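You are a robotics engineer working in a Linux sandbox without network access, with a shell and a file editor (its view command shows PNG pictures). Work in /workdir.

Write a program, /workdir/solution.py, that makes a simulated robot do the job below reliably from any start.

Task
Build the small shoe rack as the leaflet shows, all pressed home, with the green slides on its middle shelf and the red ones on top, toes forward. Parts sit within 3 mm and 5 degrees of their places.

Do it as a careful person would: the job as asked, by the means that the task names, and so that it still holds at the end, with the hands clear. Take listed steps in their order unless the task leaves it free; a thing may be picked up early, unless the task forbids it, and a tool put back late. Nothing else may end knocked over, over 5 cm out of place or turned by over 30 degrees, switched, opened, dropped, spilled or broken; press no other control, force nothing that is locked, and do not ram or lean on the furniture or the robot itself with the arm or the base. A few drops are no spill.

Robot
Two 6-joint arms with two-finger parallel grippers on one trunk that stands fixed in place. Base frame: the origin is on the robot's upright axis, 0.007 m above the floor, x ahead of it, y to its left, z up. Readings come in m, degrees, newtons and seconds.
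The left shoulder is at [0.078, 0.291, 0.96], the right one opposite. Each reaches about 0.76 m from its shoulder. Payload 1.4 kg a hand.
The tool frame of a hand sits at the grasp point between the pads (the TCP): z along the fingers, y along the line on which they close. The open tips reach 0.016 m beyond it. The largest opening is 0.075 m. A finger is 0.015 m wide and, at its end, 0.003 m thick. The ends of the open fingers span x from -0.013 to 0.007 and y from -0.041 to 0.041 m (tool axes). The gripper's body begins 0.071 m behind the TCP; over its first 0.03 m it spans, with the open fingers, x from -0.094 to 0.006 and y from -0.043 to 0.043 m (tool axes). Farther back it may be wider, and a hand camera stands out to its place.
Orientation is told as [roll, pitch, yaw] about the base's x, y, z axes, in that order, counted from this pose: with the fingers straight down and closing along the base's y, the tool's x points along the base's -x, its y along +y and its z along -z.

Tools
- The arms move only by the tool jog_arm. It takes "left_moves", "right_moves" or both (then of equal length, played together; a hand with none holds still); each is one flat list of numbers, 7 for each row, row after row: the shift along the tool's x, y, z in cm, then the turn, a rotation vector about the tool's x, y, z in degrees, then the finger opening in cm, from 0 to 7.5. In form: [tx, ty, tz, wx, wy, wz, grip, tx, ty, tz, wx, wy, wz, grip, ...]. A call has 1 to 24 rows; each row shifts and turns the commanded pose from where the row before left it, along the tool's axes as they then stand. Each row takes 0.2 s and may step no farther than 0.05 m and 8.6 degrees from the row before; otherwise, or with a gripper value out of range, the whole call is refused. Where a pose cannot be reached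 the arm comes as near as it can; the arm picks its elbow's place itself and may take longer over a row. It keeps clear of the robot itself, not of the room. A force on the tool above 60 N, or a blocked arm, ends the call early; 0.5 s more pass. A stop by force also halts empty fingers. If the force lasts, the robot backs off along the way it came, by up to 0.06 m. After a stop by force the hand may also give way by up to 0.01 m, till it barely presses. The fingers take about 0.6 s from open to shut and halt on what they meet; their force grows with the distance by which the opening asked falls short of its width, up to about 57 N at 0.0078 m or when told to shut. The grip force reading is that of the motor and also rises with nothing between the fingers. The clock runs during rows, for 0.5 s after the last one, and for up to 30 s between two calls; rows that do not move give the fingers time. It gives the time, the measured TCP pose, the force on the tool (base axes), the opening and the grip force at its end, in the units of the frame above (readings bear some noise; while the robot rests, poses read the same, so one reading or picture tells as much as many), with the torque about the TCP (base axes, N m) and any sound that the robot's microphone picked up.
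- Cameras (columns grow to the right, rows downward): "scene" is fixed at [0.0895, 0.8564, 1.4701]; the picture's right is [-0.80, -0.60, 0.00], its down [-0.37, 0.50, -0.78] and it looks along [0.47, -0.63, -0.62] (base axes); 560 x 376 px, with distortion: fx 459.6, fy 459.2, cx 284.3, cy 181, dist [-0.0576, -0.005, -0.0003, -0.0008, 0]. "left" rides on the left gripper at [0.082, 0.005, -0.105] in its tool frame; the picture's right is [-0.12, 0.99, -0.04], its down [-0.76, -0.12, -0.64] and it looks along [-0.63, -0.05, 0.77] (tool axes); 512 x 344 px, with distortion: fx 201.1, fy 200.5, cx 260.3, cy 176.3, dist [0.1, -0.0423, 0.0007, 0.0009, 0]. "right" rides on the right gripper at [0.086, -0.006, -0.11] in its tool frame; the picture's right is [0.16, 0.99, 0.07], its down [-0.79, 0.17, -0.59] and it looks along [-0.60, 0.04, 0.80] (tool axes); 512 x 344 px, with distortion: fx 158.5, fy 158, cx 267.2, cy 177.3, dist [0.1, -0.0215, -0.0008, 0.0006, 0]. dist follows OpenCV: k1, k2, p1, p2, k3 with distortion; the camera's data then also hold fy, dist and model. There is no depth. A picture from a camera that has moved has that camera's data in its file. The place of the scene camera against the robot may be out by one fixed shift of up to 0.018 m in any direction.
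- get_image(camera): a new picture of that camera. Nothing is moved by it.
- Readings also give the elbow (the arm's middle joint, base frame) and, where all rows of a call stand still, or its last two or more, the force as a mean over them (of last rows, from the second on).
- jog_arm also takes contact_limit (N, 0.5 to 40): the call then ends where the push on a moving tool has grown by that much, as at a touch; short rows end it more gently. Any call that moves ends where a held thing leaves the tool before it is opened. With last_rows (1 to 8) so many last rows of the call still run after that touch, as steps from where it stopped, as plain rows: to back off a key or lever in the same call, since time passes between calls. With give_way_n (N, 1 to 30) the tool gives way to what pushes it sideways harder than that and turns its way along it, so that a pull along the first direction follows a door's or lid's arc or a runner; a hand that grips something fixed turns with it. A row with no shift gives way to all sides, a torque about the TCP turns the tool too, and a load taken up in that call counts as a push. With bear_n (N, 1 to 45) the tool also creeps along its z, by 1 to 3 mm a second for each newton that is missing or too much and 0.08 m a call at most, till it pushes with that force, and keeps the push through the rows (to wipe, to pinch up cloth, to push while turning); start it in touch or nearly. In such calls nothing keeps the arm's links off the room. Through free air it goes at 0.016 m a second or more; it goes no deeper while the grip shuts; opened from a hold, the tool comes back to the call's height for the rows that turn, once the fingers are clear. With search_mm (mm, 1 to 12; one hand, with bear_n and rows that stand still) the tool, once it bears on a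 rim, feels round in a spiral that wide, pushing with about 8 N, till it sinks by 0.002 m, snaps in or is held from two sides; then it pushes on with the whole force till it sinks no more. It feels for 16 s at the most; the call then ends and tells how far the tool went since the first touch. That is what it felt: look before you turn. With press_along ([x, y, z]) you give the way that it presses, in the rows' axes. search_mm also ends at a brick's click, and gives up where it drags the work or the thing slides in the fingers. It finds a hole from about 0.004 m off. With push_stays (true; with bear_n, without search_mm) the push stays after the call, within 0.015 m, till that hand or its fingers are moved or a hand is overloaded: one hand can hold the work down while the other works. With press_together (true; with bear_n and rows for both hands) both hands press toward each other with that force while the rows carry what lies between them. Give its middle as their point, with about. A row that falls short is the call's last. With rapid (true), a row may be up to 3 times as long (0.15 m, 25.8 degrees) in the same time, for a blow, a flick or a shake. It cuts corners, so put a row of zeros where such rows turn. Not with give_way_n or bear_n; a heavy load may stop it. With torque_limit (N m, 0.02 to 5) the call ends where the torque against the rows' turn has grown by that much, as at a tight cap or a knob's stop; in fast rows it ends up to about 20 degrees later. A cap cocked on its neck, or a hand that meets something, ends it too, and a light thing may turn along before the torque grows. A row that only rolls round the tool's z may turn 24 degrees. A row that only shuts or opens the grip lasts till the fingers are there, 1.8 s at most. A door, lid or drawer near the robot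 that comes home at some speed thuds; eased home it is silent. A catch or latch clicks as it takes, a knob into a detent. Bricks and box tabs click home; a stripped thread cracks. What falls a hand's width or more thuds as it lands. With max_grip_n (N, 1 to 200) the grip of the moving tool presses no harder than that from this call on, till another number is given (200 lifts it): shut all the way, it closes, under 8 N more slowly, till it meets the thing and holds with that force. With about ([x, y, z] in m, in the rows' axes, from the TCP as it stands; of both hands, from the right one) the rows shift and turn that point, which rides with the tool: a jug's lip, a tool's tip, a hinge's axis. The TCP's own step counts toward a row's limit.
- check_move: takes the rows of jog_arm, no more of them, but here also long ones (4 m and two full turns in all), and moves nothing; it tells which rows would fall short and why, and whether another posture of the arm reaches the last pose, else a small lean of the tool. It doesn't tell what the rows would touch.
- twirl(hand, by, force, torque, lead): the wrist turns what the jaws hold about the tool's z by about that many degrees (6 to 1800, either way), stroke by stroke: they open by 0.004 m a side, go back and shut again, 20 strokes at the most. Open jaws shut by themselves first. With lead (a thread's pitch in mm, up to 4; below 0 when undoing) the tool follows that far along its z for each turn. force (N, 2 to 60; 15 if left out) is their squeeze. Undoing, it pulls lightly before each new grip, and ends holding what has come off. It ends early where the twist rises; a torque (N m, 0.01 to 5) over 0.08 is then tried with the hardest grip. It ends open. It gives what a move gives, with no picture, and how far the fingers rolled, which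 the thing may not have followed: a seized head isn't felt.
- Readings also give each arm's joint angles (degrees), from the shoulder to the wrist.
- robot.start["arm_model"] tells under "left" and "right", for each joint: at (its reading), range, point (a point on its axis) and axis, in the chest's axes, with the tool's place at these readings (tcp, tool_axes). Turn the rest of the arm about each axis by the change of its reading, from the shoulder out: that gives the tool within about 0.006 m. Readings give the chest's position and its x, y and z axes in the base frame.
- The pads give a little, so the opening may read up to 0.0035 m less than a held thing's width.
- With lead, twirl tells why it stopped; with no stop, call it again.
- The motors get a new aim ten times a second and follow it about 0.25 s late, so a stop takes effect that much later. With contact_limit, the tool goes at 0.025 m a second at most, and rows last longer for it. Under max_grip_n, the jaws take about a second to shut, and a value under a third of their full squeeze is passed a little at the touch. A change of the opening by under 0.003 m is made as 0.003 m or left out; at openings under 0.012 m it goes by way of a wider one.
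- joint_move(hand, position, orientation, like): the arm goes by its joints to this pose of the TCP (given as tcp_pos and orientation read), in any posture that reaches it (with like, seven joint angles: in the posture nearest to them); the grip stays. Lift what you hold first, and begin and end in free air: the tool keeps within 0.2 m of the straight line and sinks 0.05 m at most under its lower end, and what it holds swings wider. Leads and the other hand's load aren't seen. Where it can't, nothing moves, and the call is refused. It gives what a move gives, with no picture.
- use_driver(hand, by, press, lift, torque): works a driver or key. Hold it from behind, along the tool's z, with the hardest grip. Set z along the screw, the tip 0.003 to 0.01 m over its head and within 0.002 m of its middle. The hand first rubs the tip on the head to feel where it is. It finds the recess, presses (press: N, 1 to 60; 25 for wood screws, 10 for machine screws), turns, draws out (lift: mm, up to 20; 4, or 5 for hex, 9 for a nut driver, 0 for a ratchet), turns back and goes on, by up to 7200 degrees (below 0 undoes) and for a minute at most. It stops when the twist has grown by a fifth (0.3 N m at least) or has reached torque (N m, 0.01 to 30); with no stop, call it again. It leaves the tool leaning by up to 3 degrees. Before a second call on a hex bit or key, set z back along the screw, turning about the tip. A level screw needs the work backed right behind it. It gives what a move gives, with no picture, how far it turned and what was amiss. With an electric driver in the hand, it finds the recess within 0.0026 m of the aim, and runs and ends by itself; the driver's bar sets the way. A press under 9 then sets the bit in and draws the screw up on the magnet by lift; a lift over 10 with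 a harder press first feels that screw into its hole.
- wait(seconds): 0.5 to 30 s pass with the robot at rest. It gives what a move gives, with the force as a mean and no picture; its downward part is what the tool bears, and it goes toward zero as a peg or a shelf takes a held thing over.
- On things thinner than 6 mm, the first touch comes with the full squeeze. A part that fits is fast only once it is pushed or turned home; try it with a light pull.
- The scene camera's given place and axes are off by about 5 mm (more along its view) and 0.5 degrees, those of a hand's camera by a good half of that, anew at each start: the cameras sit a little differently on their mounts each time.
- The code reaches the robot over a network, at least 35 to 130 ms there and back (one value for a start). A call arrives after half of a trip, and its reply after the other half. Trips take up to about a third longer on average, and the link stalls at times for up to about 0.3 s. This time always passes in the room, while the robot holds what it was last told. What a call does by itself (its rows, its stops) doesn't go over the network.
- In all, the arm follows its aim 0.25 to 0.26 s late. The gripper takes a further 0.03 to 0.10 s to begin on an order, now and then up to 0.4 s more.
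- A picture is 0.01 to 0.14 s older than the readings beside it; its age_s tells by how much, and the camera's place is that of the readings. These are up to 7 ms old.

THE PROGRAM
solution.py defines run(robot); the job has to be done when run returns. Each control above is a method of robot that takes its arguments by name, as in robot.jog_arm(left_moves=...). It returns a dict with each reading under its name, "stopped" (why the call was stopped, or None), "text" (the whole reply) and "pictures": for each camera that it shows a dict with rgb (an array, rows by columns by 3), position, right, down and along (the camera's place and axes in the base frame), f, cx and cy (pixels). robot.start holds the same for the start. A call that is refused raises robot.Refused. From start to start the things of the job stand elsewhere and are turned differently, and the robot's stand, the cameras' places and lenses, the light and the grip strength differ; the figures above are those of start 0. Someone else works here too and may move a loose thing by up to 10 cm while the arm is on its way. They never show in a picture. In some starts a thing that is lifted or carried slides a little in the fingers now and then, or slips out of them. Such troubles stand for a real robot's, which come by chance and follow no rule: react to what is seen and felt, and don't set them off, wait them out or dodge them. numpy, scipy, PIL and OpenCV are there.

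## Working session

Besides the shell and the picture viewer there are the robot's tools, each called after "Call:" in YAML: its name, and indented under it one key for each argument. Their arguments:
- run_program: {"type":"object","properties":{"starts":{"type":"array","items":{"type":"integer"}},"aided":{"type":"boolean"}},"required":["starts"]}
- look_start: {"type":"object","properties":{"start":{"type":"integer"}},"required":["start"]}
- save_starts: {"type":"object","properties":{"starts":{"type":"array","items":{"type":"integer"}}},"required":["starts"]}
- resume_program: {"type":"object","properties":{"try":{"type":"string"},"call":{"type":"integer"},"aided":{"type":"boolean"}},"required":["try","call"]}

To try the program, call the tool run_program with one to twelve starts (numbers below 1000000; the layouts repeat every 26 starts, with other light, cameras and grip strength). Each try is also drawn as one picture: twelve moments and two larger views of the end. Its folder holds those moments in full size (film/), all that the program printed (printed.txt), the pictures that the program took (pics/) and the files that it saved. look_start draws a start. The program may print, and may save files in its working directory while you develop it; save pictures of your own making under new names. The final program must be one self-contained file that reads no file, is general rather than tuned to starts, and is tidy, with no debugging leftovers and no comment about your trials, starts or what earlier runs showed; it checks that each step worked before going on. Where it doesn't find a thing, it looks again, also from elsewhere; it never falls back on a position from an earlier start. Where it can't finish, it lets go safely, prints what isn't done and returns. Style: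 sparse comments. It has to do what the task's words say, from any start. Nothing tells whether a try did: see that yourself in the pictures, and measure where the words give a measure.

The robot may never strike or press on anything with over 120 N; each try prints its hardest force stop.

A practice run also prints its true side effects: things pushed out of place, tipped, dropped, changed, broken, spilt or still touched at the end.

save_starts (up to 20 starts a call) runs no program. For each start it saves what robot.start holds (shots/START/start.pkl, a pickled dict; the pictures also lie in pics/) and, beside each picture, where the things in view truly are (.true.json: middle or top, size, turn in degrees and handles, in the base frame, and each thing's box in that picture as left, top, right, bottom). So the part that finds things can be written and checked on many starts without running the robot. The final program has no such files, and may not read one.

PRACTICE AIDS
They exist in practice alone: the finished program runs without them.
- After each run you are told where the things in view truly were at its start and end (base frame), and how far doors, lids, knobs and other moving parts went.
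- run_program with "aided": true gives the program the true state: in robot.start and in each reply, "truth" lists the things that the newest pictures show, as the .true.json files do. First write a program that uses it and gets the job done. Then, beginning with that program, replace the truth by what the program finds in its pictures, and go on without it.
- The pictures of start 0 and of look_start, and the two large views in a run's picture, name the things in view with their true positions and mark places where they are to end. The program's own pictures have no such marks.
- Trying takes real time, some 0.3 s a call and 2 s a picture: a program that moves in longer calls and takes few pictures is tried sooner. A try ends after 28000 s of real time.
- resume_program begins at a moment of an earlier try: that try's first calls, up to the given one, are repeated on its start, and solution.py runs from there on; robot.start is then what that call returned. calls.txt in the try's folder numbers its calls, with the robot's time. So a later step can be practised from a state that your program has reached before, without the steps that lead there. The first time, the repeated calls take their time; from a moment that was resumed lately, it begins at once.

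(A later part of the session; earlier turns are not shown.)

```bash
cd /workdir && cat src/job.py
```

```text
# ---------------------------------------------------------------- the job

PARKED = {"left": pose(tool_axes(40, 28), (0.22, 0.43, 1.05)), "right": pose(tool_axes(0, 28), (0.26, -0.31, 1.05))}
RAISED = {hand: pose(tool_axes(5 * side, 72), (0.3, 0.32 * side, 1.28)) for hand, side in SIDE.items()}


class Landings:
    """Learns from missed landings how the arm drifts as it sinks, and where a hole that is known so roughly may yet be."""

    def __init__(self, rng, doubt):
        self.holes, self.odds = rng.normal(0, doubt, (300, 2)), np.ones(300)
        self.spot = self.aim = np.zeros(2)
        self.drifts = [np.zeros(2)]

    def chance(self, spot):
        return np.exp(-(length(self.holes - spot[..., None, :]) / 0.0011) ** 2)

    def missed(self, start, end):
        self.drifts.append(np.clip(0.7 * (end - start), -0.002, 0.002))
        self.odds *= 1 - 0.85 * self.chance(start + self.drifts[-1])
        self.spot = self.holes[np.argmax(self.chance(self.holes) @ self.odds)]
        self.aim = self.spot - np.sum(self.drifts, 0) / (len(self.drifts) - 0.7)


class Job:
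    def __init__(self, robot):
        self.world = World(robot.start)
        self.arms = Arms(robot, self.world)
        self.eyes = Eyes(robot, self.world, self.arms)
        self.planner = Planner(self.world)
        self.failures = 0

    def park(self, hand):
        carried = self.world.held(OTHER[hand])
        goal = (RAISED if carried and carried.shape is SHELF else PARKED)[hand]
        if gap(self.world.hand(hand), goal)[0] > 0.03:
            self.arms.opening[hand] = OPEN
            self.arms.travel(hand, goal)

    def watch(self, hand, things, spots):
        vantage = self.eyes.vantage(hand, things, spots)
        if vantage is not None:
            self.arms.opening[hand] = OPEN
            self.arms.travel(hand, vantage)

    def take(self, hand, thing, grip):
        """Closes the hand on a thing."""
        world, arms = self.world, self.arms
        company = [world.block, thing] if thing.parent is world.block else [thing]
        cameras = [hand] + [other for other in SIDE if other == thing.parent] + ["scene"]
        planned = world.place(thing) @ grip.T

        def goal():
            return world.place(thing) @ grip.T

        arms.opening[hand] = grip.opening
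        arms.travel(hand, arms.standoff(hand, planned, 0.05))
        for distance, stride in ((0.035, 0.015), (0, 0.008)):
            self.eyes.confirm(cameras, company)
            if gap(planned, goal())[0] > 0.02:
                raise Trouble(f"the {thing.name} has moved")
            arms.opening[hand] = self.planner.opening(hand, thing, grip)
            arms.glide(hand, backed(goal(), distance), stride)
        self.eyes.look(cameras, company)
        log("grip miss", pd(inv(goal()) @ world.hand(hand)))
        if gap(goal(), world.hand(hand))[0] > 0.002:
            arms.glide(hand, goal(), 0.004)
        arms.grip(hand, 0, 25 if thing.shape is SLIDE else 200)
        log("width", world.width[hand], grip.width)
        if not (0.5 if thing.shape is SLIDE else 0.75) * grip.width - 0.002 < world.width[hand] < 1.1 * grip.width + 0.002:
            world.attach(thing, None if thing.parent is world.block else thing.parent)
            raise Trouble(f"the fingers missed the {thing.name}")
        thing.girth = max(grip.width, world.width[hand])
        world.attach(thing, hand)
        world.loosen(thing, spread([0.5, 2, 0.5], [2, 0.5, 2]), world.hand(hand))
        world.assume(lambda X: untwist(world.relative(thing, hand, X) @ grip.T)[:, 1::2], spread(0.4, 0.7)[1::2])

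    def fetch(self, hand, thing, grip):
        self.park(OTHER[hand])
        self.take(hand, thing, grip)
        self.arms.back_off(hand, 0.04, UP)

    def carrying(self, hand, place):
        """The hand's pose at which what it holds has this place."""
        return place @ inv(self.world.relative(self.world.held(hand), hand))

    def carry(self, hand, place, height):
        """Takes what the hand holds to some height over a place; ends early, telling False, if it slides in the fingers."""
        world, thing = self.world, self.world.held(hand)
        held = world.relative(thing, hand)

        def steady():
            self.eyes.look([hand, "scene"] if thing.shape is SHELF else [hand], [thing])
            log("slip", pd(world.relative(thing, hand) @ inv(held)))
            far, turn = gap(inv(held), inv(world.relative(thing, hand)))
            return far < 0.008 and turn < 5

        return self.arms.travel(hand, self.arms.standoff(hand, self.carrying(hand, place), height, UP), steady)

    def release(self, hand, parent=None):
        world, thing = self.world, self.world.held(hand)
        self.arms.relax(hand)
        if thing:
            world.attach(thing, parent)
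            world.loosen(thing, spread(1.5, 1.5))
        self.arms.grip(hand, min((thing.girth if thing else world.width[hand]) + 0.015, OPEN))
        self.arms.back_off(hand, 0.04)

    def hand_over(self, giver, goal):
        thing = self.world.held(giver)
        place, grip = self.planner.meeting(giver, goal)
        if self.carry(giver, place, 0):
            self.take(OTHER[giver], thing, grip)
            self.release(giver)

    def put_down(self, hand, goal=None):
        place = self.planner.station(hand, goal)
        if self.carry(hand, place, 0.03):
            self.arms.glide(hand, self.carrying(hand, place), 0.01)
            self.release(hand)

    def bring(self, things, parent, T):
        """Brings one of the things over pose T in the parent; tells the hand and the pose for the way round it is held."""
        world, planner = self.world, self.planner
        for _ in range(12):
            goal = world.within(parent, T)
            hand = next((hand for hand in SIDE if world.held(hand)), None)
            if hand is None:
                self.fetch(*planner.pick(things, goal))
                continue
            things = [world.held(hand)]
            self.park(OTHER[hand])
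            way = planner.delivery(hand, goal)
            if way is None:
                (self.hand_over if things[0].shape is SHELF else self.put_down)(hand, goal)
            elif self.carry(hand, world.within(parent, T @ way), 0.035):
                return hand, T @ way
        raise Trouble(f"no grip suits the {things[0].name}")

    def miss(self, thing, parent, T, spots, X=None):
        """How far the thing's spots lie from where they would at pose T in the parent."""
        return apply(self.world.place(thing, X) - self.world.within(parent, T, X), spots * self.world.size)

    def lower(self, hand, parent, T, spots, depth, play):
        """Sets what the hand holds down at pose T, where its spots go in by depth if they are no farther off than play."""
        world, arms, thing = self.world, self.arms, self.world.held(hand)
        T, landings = shift(z=depth) @ T, Landings(world.rng, 0.0014 if depth else 0)

        def goal(height):
            return self.carrying(hand, shift(*landings.aim, height) @ world.within(parent, T))

        def look():
            self.eyes.look([hand, OTHER[hand]], [parent, thing])
            miss = self.miss(thing, parent, T, spots)
            log("seen", *mm(miss), arms.force[hand], "aim", mm(landings.aim))
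            return miss[:, :2], miss[:, 2]

        def arrived():
            if depth:
                return heights.max() < -depth * world.size / 2 and length(aside).max() < 0.0035
            borne = arms.force[hand][2] > free + 3
            return heights.mean() < (0.003 if borne else 0.001) and length(aside).max() < play + 0.0003

        for turn in range(4):
            if turn % 2 == 0:
                self.watch(OTHER[hand], [parent, thing], apply(world.within(parent, T), spots * world.size) + 0.01 * UP)
            self.eyes.confirm([OTHER[hand], hand, "scene"], [parent, thing])
            arms.glide(hand, goal(0.014))
            for n in range(6):
                arms.approach(hand, goal(0.003 if n else 0.006), 0.008 * UP, n > 0)
                (aside, heights), free = look(), arms.force[hand][2]
                start, play = aside, play + 0.00005
                if length(aside - landings.aim).max() > play and heights.max() > -0.002:
                    continue
                for _ in range(3):
                    arms.sink(hand, heights.mean() + 0.001 + depth * (0.33 if heights.max() > -0.002 else 0.8))
                    aside, heights = look()
                    if arrived():
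                        return
                    astray = length(aside - landings.spot).max() > (play if heights.max() > -0.002 else 0.0035)
                    if astray or arms.force[hand][2] > free + 7:
                        break
                landings.missed(start.mean(0), aside.mean(0))
                log("landed beside")
                if thing.shape is TUBE and arms.force[hand][2] > free + 2.5:
                    world.assume(lambda X: self.miss(thing, parent, T, spots, X)[..., 2], [0.0012])
                if arms.force[hand][2] > free + 7:
                    break
            arms.glide(hand, shift(z=0.02 - heights.min()) @ world.hand(hand), 0.008)
        raise Trouble(f"the {thing.name} didn't get to its place")

    def push(self, thing, spots):
        """Presses a part home with the shut fingers, a hand on each spot."""
        world, arms = self.world, self.arms
        pushes = self.planner.pushes(thing, apply(world.place(thing), spots * world.size))
        for hand in SIDE:
            self.park(hand)
        for hand, T, _ in pushes:
            log("push", hand, 180 - tilt_of(T), _)
            arms.opening[hand] = 0
            arms.travel(hand, arms.standoff(hand, world.place(thing) @ T, 0.03, UP))
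            self.eyes.confirm([hand, "scene"], [thing])
            arms.glide(hand, shift(z=0.014) @ world.place(thing) @ T)
            for again in (False, True, True):
                over = shift(z=0.005) @ world.place(thing) @ T
                if not again or gap(over, world.hand(hand))[0] > 0.002:
                    arms.approach(hand, over, 0.008 * UP, again)
                    self.eyes.look([hand], [thing])
            log("push miss", pd(inv(shift(z=0.005) @ world.place(thing) @ T) @ world.hand(hand)))
            arms.sink(hand, (world.hand(hand) - world.place(thing) @ T)[2, 3])
        arms.press({hand: apply(world.hand(hand), contact) for hand, _, contact in pushes}, 19 if len(spots) > 1 else 24)
        world.stir(thing.root(), 1.5, 0.5)
        for hand, _, _ in pushes:
            arms.back_off(hand, 0.03, UP)

    def fit(self, things, parent, home, spots, tops):
        """Puts one of the things at pose home, where it enters at its spots, and presses on its tops till it snaps in."""
        world, arms = self.world, self.arms
        thing = next((thing for thing in things if thing.parent is parent), None)
        if thing is None:
            hand, T = self.bring(things, parent, home)
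            thing, spots = world.held(hand), apply(inv(T) @ home, spots)
            self.lower(hand, parent, T, spots, SOCKET_DEPTH, 0.001 if thing.shape is TUBE else 0.0008)
            if thing.shape is TUBE:
                arms.press({hand: world.hand(hand)[:3, 3]}, 19)
                world.stir(parent.root(), 1.5, 0.5)
                if not arms.snaps:
                    self.eyes.confirm([OTHER[hand], hand], [parent, thing])
                    log("after pressing", mm(self.miss(thing, parent, T, spots)))
                    if length(self.miss(thing, parent, T, spots) / [0.0025, 0.0025, 0.008]) > 1:
                        arms.back_off(hand, 0.03, UP)
                        raise Trouble("the tube isn't in its socket")
            world.put(thing, parent, home, spread([0.3, 0.3, 1.5], 0.3 if arms.snaps else 1))
            self.release(hand)
        if not arms.snaps:
            self.push(thing, tops)
        if not arms.snaps:
            raise Trouble(f"the {thing.name} didn't snap in")
        world.put(thing, parent, home, spread(0.3, 0.15))
        thing.done = True

    def set_tube(self, shelf, corner):
        tubes = [tube for tube in self.world.tubes if not tube.done]
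        if self.world.relative(self.world.shelves[1], self.world.block)[0, 3] > 0:
            tubes.reverse()  # the block is emptied from the side where the next shelf lies
        self.fit(tubes, shelf, self.world.facing(shelf) @ shift(*corner - SOCKET_DEPTH * UP), 0 * UP[None], TUBE_LENGTH * UP[None])

    def set_shelf(self, shelf, below):
        self.fit([shelf], below, self.world.facing(below) @ shift(z=STOREY), CORNERS - SHELF_HEIGHT * UP, HUBS)

    def set_slide(self, colour, shelf, side):
        world = self.world
        slides = [slide for slide in world.slides if slide.colour == colour and not slide.done]
        home = world.facing(shelf) @ pose(rz(-90), (side * SLIDE_AT, 0, 0))
        hand = self.bring([slide for slide in slides if slide.parent is shelf] or slides, shelf, home)[0]
        slide = world.held(hand)
        self.lower(hand, shelf, home, np.array([[-0.03, 0, 0], [0.03, 0, 0]]), 0, 0.0011)
        self.release(hand, shelf)
        world.assume(lambda X: untwist(inv(home) @ world.relative(slide, shelf, X))[:, 2:5], spread(0.4, 0.5)[2:5])
        self.eyes.confirm([hand, OTHER[hand], "scene"], [shelf, slide])
        off = untwist(inv(home) @ world.relative(slide, shelf))
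        log("slide off", pd(twist(off)))
        if length(off[:2]) > 0.0021 + 0.0001 * self.failures or length(off[3:]) > np.radians(3.5):
            raise Trouble(f"the {slide.name} lies off its place")
        slide.done = True

    def steps(self):
        world = self.world
        blue, cream, pink = world.shelves

        def reach(spot):
            return min(length(apply(world.place(blue) @ world.facing(blue), spot) - arm_base(hand)) for hand in SIDE)

        for below, above, colour in ((blue, cream, "green"), (cream, pink, "red")):
            for corner in sorted(CORNERS, key=lambda corner: (-corner[1], -reach(corner))):
                yield f"a tube on the {below.name}", self.set_tube, (below, corner)
            yield f"the {above.name}", self.set_shelf, (above, below)
            for side in sorted((1, -1), key=lambda side: -reach([side * SLIDE_AT, 0, 0])):
                yield f"a {colour} slide", self.set_slide, (colour, above, side)

    def draw_back(self):
        """Takes the hands out into free air; one that is shut without a proper hold opens first."""
        world, arms = self.world, self.arms
        for hand in SIDE:
            thing = world.held(hand)
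            if thing and world.width[hand] < 0.003:
                thing.parent = thing.T = None
            with contextlib.suppress(Trouble):
                if world.held(hand) or arms.opening[hand]:
                    arms.back_off(hand, 0, UP if thing else None)
                else:
                    self.release(hand)

    def attempt(self, step, *arguments):
        self.arms.snaps = 0
        for self.failures in range(7):
            try:
                return step(*arguments)
            except Trouble:
                log("TROUBLE", sys.exc_info()[1])
                self.draw_back()
                self.eyes.review()
        step(*arguments)

    def let_go(self):
        self.draw_back()
        for hand in SIDE:
            for _ in range(3):
                with contextlib.suppress(Trouble):
                    if self.world.held(hand):
                        self.put_down(hand)
            with contextlib.suppress(Trouble):
                if not self.world.held(hand):
                    self.park(hand)


def run(robot):
    job, left = Job(robot), ["the whole rack"]
    try:
        job.eyes.survey()
        steps = list(job.steps())
        for n, (_, step, arguments) in enumerate(steps):
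            left = [name for name, _, _ in steps[n:]]
            job.attempt(step, *arguments)
    except Trouble as trouble:
        print(f"Stopped because {trouble}. Not done: {', '.join(left)}.")
    finally:
        job.let_go()
```

```bash
cd /workdir && cat src/arms.py src/plan.py
```

```text
# ---------------------------------------------------------------- moving the arms

OPEN = 0.075


class Trouble(Exception):
    """A step didn't go as it should."""


class Arms:
    """Moves the soft, sticky arms so that the hands truly get where they should."""

    STICKING = np.array([0.1, 0.3, 0.15, 0.6, 0.45, 0.4])
    SCATTER = np.array([0.1, 0.15, 0.25, 0.25, 0.2, 0.2])

    def __init__(self, robot, world):
        self.robot, self.world = robot, world
        self.aim = dict(world.q)
        self.opening = {hand: min(world.width[hand], OPEN) for hand in SIDE}
        self.droop = {hand: np.zeros(6) for hand in SIDE}
        self.force = {hand: np.zeros(3) for hand in SIDE}
        self.snaps, self.stopped, self.reply, self.adrift = 0, None, robot.start, set(SIDE)

    def note(self, reply):
        self.reply = reply
        self.world.read(reply)
        self.force = {hand: np.array(reply[hand + "_contact_force"]) for hand in SIDE}
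        self.snaps += sum(line.count("snap") for line in reply["text"].split("\n") if "heard" in line)
        self.stopped = reply["stopped"] or ("out of reach" if "out of reach" in reply["text"] else None)

    def anchor(self, hand):
        """Makes the commanded pose, from which the rows count and which a stop changes, that of the aim."""
        T = forward(hand, self.aim[hand])[0]
        turn = Rotation.from_matrix(T[:3, :3] @ DOWN_TOOL).as_euler("xyz", degrees=True)
        with contextlib.suppress(self.robot.Refused):
            self.note(self.robot.joint_move(hand=hand, position=T[:3, 3].tolist(), orientation=turn.tolist(),
                                            like=list(self.reply[hand + "_joint angles"])))
            if not self.stopped:
                self.adrift.remove(hand)

    def send(self, paths, pressing=False, **options):
        """Runs the hands' aims through lists of joint angles, a row for each, and lets the arms come to rest."""
        for hand in self.adrift & set(paths):
            self.anchor(hand)
        longest = max(len(path) for path in paths.values()) + 2
        for first in range(0, longest, 24):
            moves, aims = {}, {}
            for hand, path in paths.items():
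                q = np.asarray(path)[np.minimum(np.arange(first, min(first + 24, longest)), len(path) - 1)]
                T = forward(hand, np.vstack([self.aim[hand], q]))[0]
                steps = untwist(inv(T[:-1]) @ T[1:])
                rows = np.c_[100 * steps[:, :3], np.degrees(steps[:, 3:]), np.full(len(q), 100 * self.opening[hand])]
                moves[hand + "_moves"], aims[hand] = rows.ravel().tolist(), q[-1]
            try:
                reply = self.robot.jog_arm(**moves, **options)
            except self.robot.Refused as refusal:
                raise Trouble(f"a move was refused: {refusal}")
            self.aim.update(aims)
            self.note(reply)
            if self.stopped:
                self.adrift = set(SIDE)
                self.aim.update({hand: self.world.q[hand] for hand in paths})
                if pressing:
                    return
                raise Trouble(f"a move ended early: {self.stopped}")

    def paced(self, hand, path, stride):
        """Rows along a path of joint angles, at most stride apart, easing in and out."""
        path = np.vstack([self.aim[hand], path])
        path = np.vstack([np.linspace(a, b, 2 + int(np.abs(b - a).max()))[1:] for a, b in zip(path, path[1:])])
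        path = np.vstack([self.aim[hand], path])
        T = forward(hand, path)[0]
        far, turn = gap(T[:-1], T[1:])
        run = np.r_[0, np.cumsum(np.maximum(far / stride, turn / min(8.2, 250 * stride)) + 1e-9)]
        n = int(np.ceil(run[-1] + (1 if run[-1] > 2 else 0)))
        pace = np.r_[0.5, np.ones(n - 2), 0.5] if n > 3 else np.ones(n)
        at = np.cumsum(pace) / pace.sum() * run[-1]
        return np.stack([np.interp(at, run, joint) for joint in path.T], 1)

    def lead(self, hand, change):
        """How far the aims must lie beyond the joints to move them by this change."""
        return self.droop[hand] + self.STICKING * np.clip(change / 0.1, -1, 1)

    def learn(self, hand, change):
        miss = self.aim[hand] - self.world.q[hand] - self.lead(hand, change)
        self.droop[hand] += np.clip(miss, -0.8, 0.8) * 0.5 * (np.abs(change) > 0.3)

    def relax(self, hand):
        """Takes the pull off the joints, so that they stay put."""
        self.send({hand: self.paced(hand, [self.world.q[hand] + self.droop[hand]], 0.02)})

    def grip(self, hand, opening, force=200):
        self.opening[hand] = opening
        self.send({hand: [self.aim[hand]]}, max_grip_n=force)

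    def joints(self, hand, goal):
        q, room = self.world.joints_for(hand, goal)
        if np.min(room) < 0:
            raise Trouble("a pose is out of reach")
        return q

    def glide(self, hand, goal, stride=0.015):
        """A straight move."""
        here, q = self.world.hand(hand), self.world.q[hand]
        path = self.joints(hand, blend(here, goal, np.linspace(0, 1, 2 + int(gap(here, goal)[0] / 0.01))[1:]))
        leads = self.lead(hand, np.diff(np.vstack([q, path]), axis=0))
        self.send({hand: self.paced(hand, np.vstack([q + leads[0], path + leads]), stride)})

    def approach(self, hand, goal, back, again=False):
        """Draws back and comes to the goal with each joint running one way, so that the last miss can be taken off."""
        q, off = self.joints(hand, np.array([goal, shift(*back) @ goal]))
        if again:
            aim, way, reached = self.approached
            aim = aim + (q - reached) - 0.4 * np.clip(q - reached, -self.SCATTER, self.SCATTER)
        else:
            way = np.where(q > off, 1, -1)
            aim = q + self.lead(hand, way)
        swing = np.maximum(2 * self.STICKING + 2 * self.SCATTER - np.abs(q - off), 0)
        self.send({hand: self.paced(hand, [self.world.q[hand] + off - q, aim + off - q - way * swing, aim + off - q, aim], 0.004)})
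        self.approached = aim, way, self.world.q[hand]
        self.learn(hand, way)

    def sink(self, hand, depth):
        """Goes on straight down after an approach."""
        here = self.world.hand(hand)
        change = self.joints(hand, shift(z=-depth) @ here) - self.world.q[hand]
        self.send({hand: self.paced(hand, [self.aim[hand] + change], 0.003)})

    def press(self, points, most):
        """Hands bear straight down on their points, harder and harder, till something snaps or an aim leads a joint by most."""
        rest = {hand: self.world.q[hand] for hand in points}
        trim = {hand: np.zeros(6) for hand in points}
        for force in (8, 16, 23, 29, 34, 39, 44):
            paths, spent = {}, []
            for hand, q in rest.items():
                lead = trim[hand] + force * 0.7 ** (len(points) - 1) * yielding(hand, q, points[hand])
                share = min(most / np.abs(lead).max(), 1)
                paths[hand] = self.paced(hand, [np.clip(q + share * lead, JOINT_LOW, JOINT_HIGH)], 0.012)
                spent.append(share < 1)
            if self.snaps:
                break
            self.send(paths, pressing=True)
            sunk = max((forward(hand, q)[0] - forward(hand, self.world.q[hand])[0])[2, 3] for hand, q in rest.items())
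            if all(spent) or self.stopped or sunk > 0.014 + 0.0006 * force:
                break
            for hand, q in rest.items():
                trim[hand][3:] += 0.7 * (q - self.world.q[hand])[3:]
        for pressing in (True, False):
            if pressing or self.stopped:
                self.send({hand: self.paced(hand, [q], 0.025) for hand, q in rest.items()}, pressing)

    def room(self, hand, q, obstacles, width=None):
        """Clearance of the arm and what it holds, at each of a stack of joint angles."""
        world, held = self.world, self.world.held(hand)
        centres, radii = world.balls(hand, q, width)
        load = apply(world.hand(hand, q=q), apply(world.relative(held, hand), held.shape.points * world.size) if held else FINGER_GAP)
        own = length(load[..., None, :] - centres[..., None, UPPER_ARM_BALLS, :]).min((-1, -2)) - 0.05
        centres, radii = np.concatenate([centres, load], -2), np.r_[radii, np.zeros(load.shape[-2])]
        return np.min([own, clearance(centres, radii, *obstacles[0]), ball_distance(centres, radii, *obstacles[1]) - 0.015], 0)

    def standoff(self, hand, T, least, way=None):
        """The nearest pose, at least so far off T, that has free air round it."""
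        world = self.world
        poses = shift(*(np.arange(0, 0.17, 0.01)[:, None] * (way_off(T) if way is None else way)).T) @ T
        q, room = world.joints_for(hand, poses)
        n = max(np.argmax(np.r_[room < 1, True]), 1)
        clear = self.room(hand, q[:n], world.obstacles(hand, [world.held(hand)]), max(self.opening[hand], world.width[hand]))
        cut_off = np.minimum.accumulate(clear) < min(clear[0], 0) - 0.008
        return poses[np.argmax(np.minimum(clear, 0.02) + np.minimum(np.arange(n) - 100 * least, 0) - 0.5 * cut_off)]

    def back_off(self, hand, least, way=None):
        self.glide(hand, self.standoff(hand, self.world.hand(hand), least, way))

    def vias(self, hand, start, goal, scatter):
        """Postures strewn round the straight way, mostly above it."""
        rng, n = self.world.rng, int(400 * scatter)
        poses = forward(hand, start + rng.choice([0, 0, 0.3, 0.5, 0.7, 1, 1], (n, 1)) * (goal - start))[0]
        size = rng.uniform(0.1, scatter, (n, 1))
        poses[:, :3, 3] += size * rng.normal([-0.04, 0, 0.07], 0.06, (n, 3))
        outward = rz(bearing(hand, poses[:, :3, 3]))[..., 1] * rng.normal(-0.1, 0.2, (n, 1))
        poses[:, :3, :3] = rot(size * (outward + rng.normal(0, 0.3, (n, 1)) * UP)) @ poses[:, :3, :3]
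        q, room = inverse(hand, poses)
        return q[room > 5]

    def route(self, hand, goal):
        """Corners of a path in joint angles that keeps clear of everything."""
        world, start = self.world, self.world.q[hand]
        obstacles = world.obstacles(hand, [world.held(hand)])
        width = max(world.width[hand], self.opening[hand])
        A, B = forward(hand, np.array([start, goal]))[0]
        ends = self.room(hand, np.array([start, goal]), obstacles, width) - 0.003

        def shortfall(q):
            T = forward(hand, q)[0]
            needed = np.minimum(np.minimum(ends[0] + 0.25 * gap(T, A)[0], ends[1] + 0.25 * gap(T, B)[0]), 0.022)
            return needed - self.room(hand, q, obstacles, width)

        @functools.cache
        def blocked(a, b):
            return shortfall(np.linspace(a, b, 3 + int(np.abs(np.subtract(a, b)).max() / 2.5))).max()

        for scatter, allowed in ((1.6, 0), (4, 0), (4, 0.006), (1.6, 0.012), (4, 0.012)):
            vias = self.vias(hand, start, goal, scatter)
            nodes = np.vstack([start, goal, vias[shortfall(vias) < allowed][:int(60 * scatter)]])
            far = effort(nodes[:, None] - nodes) + 10 * (1 - np.eye(len(nodes)))
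            nodes = [tuple(node) for node in nodes]
            for i, j in zip(*np.unravel_index(np.argsort(far[0][:, None] + far + far[1], None), far.shape)):
                if all(blocked(nodes[a], nodes[b]) <= allowed for a, b in ((0, i), (j, 1), (i, j))):
                    return [nodes[k] for k in dict.fromkeys([0, i, j, 1])]
        raise Trouble("no clear way for the arm")

    def travel(self, hand, goal, check=None):
        """Goes by a clear way. With a check, it does so in legs and ends, telling False, where the check fails."""
        corners = np.array(self.route(hand, self.joints(hand, goal)))
        change = corners[-1] - corners[-2]
        corners[-1] += self.lead(hand, change)
        rows = self.paced(hand, corners[1:], 0.01)
        for leg in np.array_split(rows, 1 + len(rows) // 24 if check else 1):
            self.send({hand: self.paced(hand, leg, 0.035 if check else 0.045)})
            if check and not check():
                return False
        self.learn(hand, change)
        return True


# ---------------------------------------------------------------- choosing grips and places

NEVER, NARROW = 1000.0, 0.005
SAME = {TUBE: np.array([flip @ pose(rz(a)) for flip in (np.eye(4), pose(rx(180), TUBE_LENGTH * UP)) for a in range(0, 360, 15)]),
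        SHELF: pose(rz([0, 180])), SLIDE: np.eye(4)[None]}


class Grip:
    """A hand's pose in a thing, the opening to come with, the width that it holds, and its drawback."""

    def __init__(self, T, opening, width, cost):
        self.T, self.opening, self.width, self.cost = T, opening, width, cost


def grips_for(shape, s):
    if shape is TUBE:
        return [Grip(pose(tool_axes(0, tilt), (TUBE_LENGTH * s - 0.016) * UP) @ shift(z=-short), 0.04, 2 * TUBE_RADIUS * s,
                     400 * short + (tilt < 0)) for tilt in range(-90, 91, 6) for short in (0, 0.008)]
    if shape is SLIDE:
        strap = [Grip(pose(tool_axes(heading, tilt), np.array([0.017 + way * back, 0, 0.024]) * s), OPEN, SLIDE_WIDTH * s,
                      abs(tilt - 15) / 40 + 60 * back)
                 for heading, way in ((0, -1), (180, 1)) for tilt in (-20, 0, 15, 25, *range(33, 75, 4)) for back in (0, 0.012)]
        aslant = [Grip(pose(rx(lean) @ tool_axes(heading, tilt), (x * s, 0, 0.029)), OPEN, SLIDE_WIDTH * s, 6 + abs(lean) / 3)
                  for heading, x in ((0, 0.011), (180, 0.023)) for tilt in (0, 15, 30, 38, 46) for lean in (-16, -8, 8, 16)]
        heel = [Grip(pose(tool_axes(0, tilt), (x * s, 0, 0.005)) @ shift(*-FINGERTIP), OPEN, 0.047 * s, 12)
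                for x in (-0.02, -0.036) for tilt in range(20, 50, 5)]
        return strap + aslant + heel
    rim = [Grip(pose(tool_axes(heading, tilt), (0, RIM_AT * s, 0)), 0.026, 0.0134 * s, abs(tilt - 15) / 40)
           for heading in (0, 180) for tilt in range(-18, 55, 3)]
    edge = [Grip(pose(tool_axes(heading, 90) @ rz(roll), np.array([x, 0.002 - SHELF_HALF[1], -SKIRT / 2]) * s), 0.04, SKIRT * s,
                 1 + abs(heading - 90) / 60 + 15 * abs(x))
            for heading in range(45, 136, 15) for roll in (-90, 90) for x in (-0.05, 0, 0.05)]
    rib = [Grip(pose(tool_axes(heading, tilt), (SLOT_PITCH[0] / 2 * s, heading / 90 * (tilt - 21) * 0.00018, -0.009)) @ shift(-0.0015, 0, -0.016),
                0.03, 0.008 * s, 12 + abs(tilt - 21) / 40) for heading in (-90, 90) for tilt in range(0, 55, 3)]
    return rim + edge + rib


def way_off(T):
    """The way that a hand leaves a grip: up, or backwards if one finger is under the other."""
    return np.where(np.abs(T[..., 2, 1:2]) < 0.7, UP, -T[..., :3, 2])


def backed(T, distance):
    return pose(T[..., :3, :3], T[..., :3, 3] + np.asarray(distance)[..., None] * way_off(T))


class Planner:
    def __init__(self, world):
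        self.world = world

    def grips(self, thing, hand):
        """The grips at which the hand's body stays off the thing itself."""
        s = self.world.size
        body = hand_balls(OPEN, self.world.mount[hand][:3, 3])[FINGER_BALLS:]
        grips = grips_for(thing.shape, s)
        centres = apply(np.array([grip.T for grip in grips]), body[:, :3])
        room = np.min([box_distance(centres, box * s) for box in thing.shape.boxes], 0) - body[:, 3]
        return [grip for grip, free in zip(grips, room.min(1)) if free > 0.006]

    def rate(self, hand, poses, opening, skip=(), bearing_on=None):
        """Cost of each hand pose, by the room for the joints and round the arm, there and on the way in."""
        world, flat = self.world, poses.reshape(-1, 4, 4)
        cost, live = np.zeros(len(flat)), np.flatnonzero(inverse(hand, flat)[1] > -20)
        boxes = world.boxes(skip)
        for distance in (0, 0.04):
            if not len(live):
                break
            q, room = world.joints_for(hand, backed(flat[live], distance))
            if bearing_on is not None and not distance:
                give = yielding(hand, q, apply(flat[live], bearing_on[None])[:, 0])
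                cost[live] += 3 * length(give[:, 3:])
                room = np.minimum(room, 10 + joint_room(q + 45 * give))
            live, q, room = live[room > 4], q[room > 4], room[room > 4]
            centres, radii = world.balls(hand, q, opening)
            radii[:FINGER_BALLS] -= 0.006
            clear = clearance(centres, radii, *boxes, world.floor)
            cost[live] += 8 / np.minimum(room, 30) + 0.012 / np.clip(clear, 0.001, 0.025) + (q[:, 0] / 70) ** 4
            live = live[clear > 0.006]
        result = np.full(len(flat), NEVER)
        result[live] = cost[live]
        return result.reshape(poses.shape[:-2])

    def rate_grips(self, hand, thing, places, grips, pressing=False):
        """Costs by place, grip and way round."""
        turns = scaled(SAME[thing.shape], self.world.size)
        poses = places[..., None, None, :, :] @ turns @ np.array([grip.T for grip in grips])[:, None]
        bearing_on = np.zeros(3) if pressing and thing.shape is TUBE else None
        cost = self.rate(hand, poses, max(grip.width for grip in grips) + NARROW, [thing], bearing_on)
        return cost + np.array([grip.cost / 2 for grip in grips])[:, None]

    def turned(self, thing, grip, way):
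        return Grip(scaled(SAME[thing.shape][way], self.world.size) @ grip.T, grip.opening, grip.width, grip.cost)

    def pick(self, things, goal):
        """The hand, thing and grip that get to the goal with the least trouble."""
        options = []
        grips = {hand: self.grips(things[0], hand) for hand in SIDE}
        ahead = {hand: self.rate_grips(hand, things[0], goal, grips[hand], True).min(1) for hand in SIDE}
        if things[0].shape is SLIDE:
            ahead = self.relay(things[0], goal)[0]
        if things[0].shape is SHELF:
            edge = {hand: min(cost for cost, grip in zip(ahead[hand], grips[hand]) if abs(grip.T[2, 1]) > 0.7) for hand in SIDE}
            ahead = {hand: np.minimum(ahead[hand], [4 + edge[OTHER[hand]] + 6 * grip.cost for grip in grips[hand]]) for hand in SIDE}
        for hand, (rank, thing) in itertools.product(SIDE, enumerate(thing for thing in things if thing.placed())):
            cost = self.rate_grips(hand, thing, self.world.place(thing), grips[hand]) + np.minimum(ahead[hand], 30)[:, None]
            g, way = np.unravel_index(cost.argmin(), cost.shape)
            options.append((cost.min() + 0.6 * (rank // 2), hand, thing, self.turned(thing, grips[hand][g], way)))
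        best = min(options, key=lambda option: option[0], default=[NEVER])
        if best[0] >= NEVER:
            raise Trouble(f"no hand can take the {things[0].name}")
        return best[1:]

    def present_grip(self, hand):
        thing = self.world.held(hand)
        return Grip(inv(self.world.relative(thing, hand)), thing.girth + 0.012, thing.girth, 0)

    def delivery(self, hand, goal):
        """The way round in which the hand can bring what it holds to the goal, or None."""
        thing = self.world.held(hand)
        cost = self.rate_grips(hand, thing, goal, [self.present_grip(hand)], True)[0]
        return SAME[thing.shape][cost.argmin()] if cost.min() < NEVER else None

    def push_options(self, hand, thing, point):
        """Ways for a hand's shut fingers to bear down on a point: cost, pose in the thing, spot of the hand, its arm's balls."""
        world, options = self.world, []
        ways = [(FINGERTIP, range(0, 88 if thing.shape is SHELF else 43, 3))]
        ways += [(np.array([FINGER_FRONT, 0, z]), [90]) for z in (-0.04, -0.025, -0.01) if thing.shape is TUBE]
        for spot, tilts in ways:
            poses = pose(tool_axes(*combinations(range(-120, 121, 3), tilts)), point) @ shift(*-spot)
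            cost = self.rate(hand, shift(z=0.006) @ poses, 0, bearing_on=spot)
            options += [(c, T, spot) for c, T in zip(cost, poses) if c < NEVER]
        return [(cost, inv(world.place(thing)) @ T, spot, world.balls(hand, world.joints_for(hand, T)[0], 0))
                for cost, T, spot in sorted(options, key=lambda option: option[0])[:60]]

    def pushes(self, thing, points):
        """For each of one or two points (the left one first) a hand, its pose in the thing and the spot that bears."""
        choices = []
        for hands in itertools.combinations(SIDE, len(points)):
            options = [[(hand, *option) for option in self.push_options(hand, thing, point)] for hand, point in zip(hands, points)]
            choices += itertools.product(*options)
        for choice in sorted(choices, key=lambda choice: sum(option[1] for option in choice)):
            if len(choice) == 1 or ball_distance(*choice[0][4], *choice[1][4]) > 0.04:
                return [(hand, T, spot) for hand, _, T, spot, _ in choice]
        raise Trouble(f"no hand can press the {thing.name}")

    def opening(self, hand, thing, grip):
        """The widest opening at which the fingers keep off the things around."""
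        world = self.world
        q = world.joints_for(hand, world.place(thing) @ grip.T)[0]
        for opening in np.linspace(grip.opening, grip.width + NARROW, 6):
            centres, radii = world.balls(hand, q, opening)
            if clearance(centres[:FINGER_BALLS], radii[:FINGER_BALLS], *world.boxes([thing]), 0) > 0.002:
                break
        return opening

    def onward(self, hand, thing, places, goal, count):
        """The best grips for the goal, and the costs of taking the thing on to it from each of the places."""
        grips = self.grips(thing, hand)
        there = self.rate_grips(hand, thing, goal, grips, True).min(1)
        best = np.argsort(there)[:np.clip((there < NEVER).sum(), 1, count)]
        grips = [grips[g] for g in best]
        return grips, self.rate_grips(hand, thing, places, grips) + there[best, None]

    def free(self, thing, places, margin, skip=()):
        points = apply(places, thing.shape.points * self.world.size)
        return clearance(points, 0, *self.world.boxes([thing, *skip]), 0) > margin

    def meeting(self, giver, goal):
        """Where in the air one hand holds a shelf out, and the grip with which the other takes it."""
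        world, taker = self.world, OTHER[giver]
        thing, held = world.held(giver), self.present_grip(giver)
        x, y, z, yaw = world.rng.uniform([0.22, -0.4, world.floor + 0.14, -180], [0.6, 0.4, world.floor + 0.42, 180], (60000, 4)).T
        places = shift(x, y, z) @ pose(rz(yaw))
        places = places[(inverse(giver, places @ held.T)[1] > 10) & (apply(places, CORNERS)[..., 0].min(1) > ROBOT_BOX[1, 0])]
        places = places[self.free(thing, places, 0.03)][:500]
        grips, cost = self.onward(taker, thing, places, goal, 70)
        cost += (self.rate(giver, places @ held.T, held.opening, [thing]) + ~self.free(thing, places, 0.05))[:, None, None]
        balls = {hand: hand_balls(0.04, world.mount[hand][:3, 3]) for hand in SIDE}
        poses = SAME[SHELF] @ np.array([grip.T for grip in grips])[:, None]
        apart = ball_distance(apply(poses, balls[taker][:, :3]), balls[taker][:, 3], apply(held.T, balls[giver][:, :3]), balls[giver][:, 3])
        cost += NEVER * (apart < 0.015) + 0.2 / np.clip(apart, 0.015, 0.06)
        for k, g, way in zip(*np.unravel_index(np.argsort(cost, None)[:(cost < NEVER).sum()], cost.shape)):
            theirs = world.balls(giver, world.joints_for(giver, backed(places[k] @ held.T, [0, 0.04]))[0], 0.04)
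            ours = world.balls(taker, world.joints_for(taker, backed(places[k] @ poses[g, way], [0, 0.05]))[0], 0.04)
            if ball_distance(*ours, theirs[0].reshape(-1, 3), np.tile(theirs[1], 2)).min() > min(0.03, 0.8 * apart[g, way]):
                return places[k], self.turned(thing, grips[g], way)
        raise Trouble("the hands can't meet")

    def stations(self, thing):
        """Free places to put a thing down: on the work, on the block or on a shelf."""
        world, n = self.world, 1500
        hull = cv2.convexHull(np.float32(world.ground))
        spots = world.rng.uniform(world.ground.min(0), world.ground.max(0), (n, 2))
        spots = [[*spot, world.floor] for spot in spots if cv2.pointPolygonTest(hull, tuple(spot), False) > 0]
        for support in world.shelves[1:] + [world.block]:
            covered = any(tube.done and tube.parent is support for tube in world.tubes)
            if thing.shape is SLIDE and support.placed() and not covered:
                top = support.shape.boxes[0, 1] * world.size
                spots += list(apply(world.place(support), top * world.rng.uniform([-0.7, -0.4, 1], [0.7, 0.4, 1], (n // 15, 3))))
        places = pose(rz(world.rng.uniform(0, 360, len(spots))), spots) @ scaled(lying(thing)[0], world.size)
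        return places[self.free(thing, shift(z=0.01) @ places, 0.008)]

    def relay(self, thing, goal):
        """Costs of getting to the goal, by way of places to grip anew: for each hand's grips, and for those places."""
        places, direct, here = self.stations(thing), {}, {}
        for hand in SIDE:
            grips = self.grips(thing, hand)
            direct[hand] = self.rate_grips(hand, thing, goal, grips, True).min(-1)
            here[hand] = self.rate_grips(hand, thing, places, grips).min(-1)
        ahead = direct
        for _ in range(3):
            onward = 2 + np.min([(here[hand] + ahead[hand]).min(1) for hand in SIDE], 0)
            ahead = {hand: np.minimum(direct[hand], (here[hand] + onward[:, None]).min(0, initial=NEVER)) for hand in SIDE}
        return ahead, places, onward

    def station(self, hand, goal=None):
        """Where to put down what the hand holds; with a goal, on the way there."""
        thing = self.world.held(hand)
        places, onward = (self.stations(thing), 0) if goal is None else self.relay(thing, goal)[1:]
        held = self.present_grip(hand)
        cost = onward + self.rate(hand, places @ held.T, held.opening, [thing])
        if not (cost < NEVER).any():
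            raise Trouble(f"no place to put the {thing.name} down")
        return places[cost.argmin()]
```

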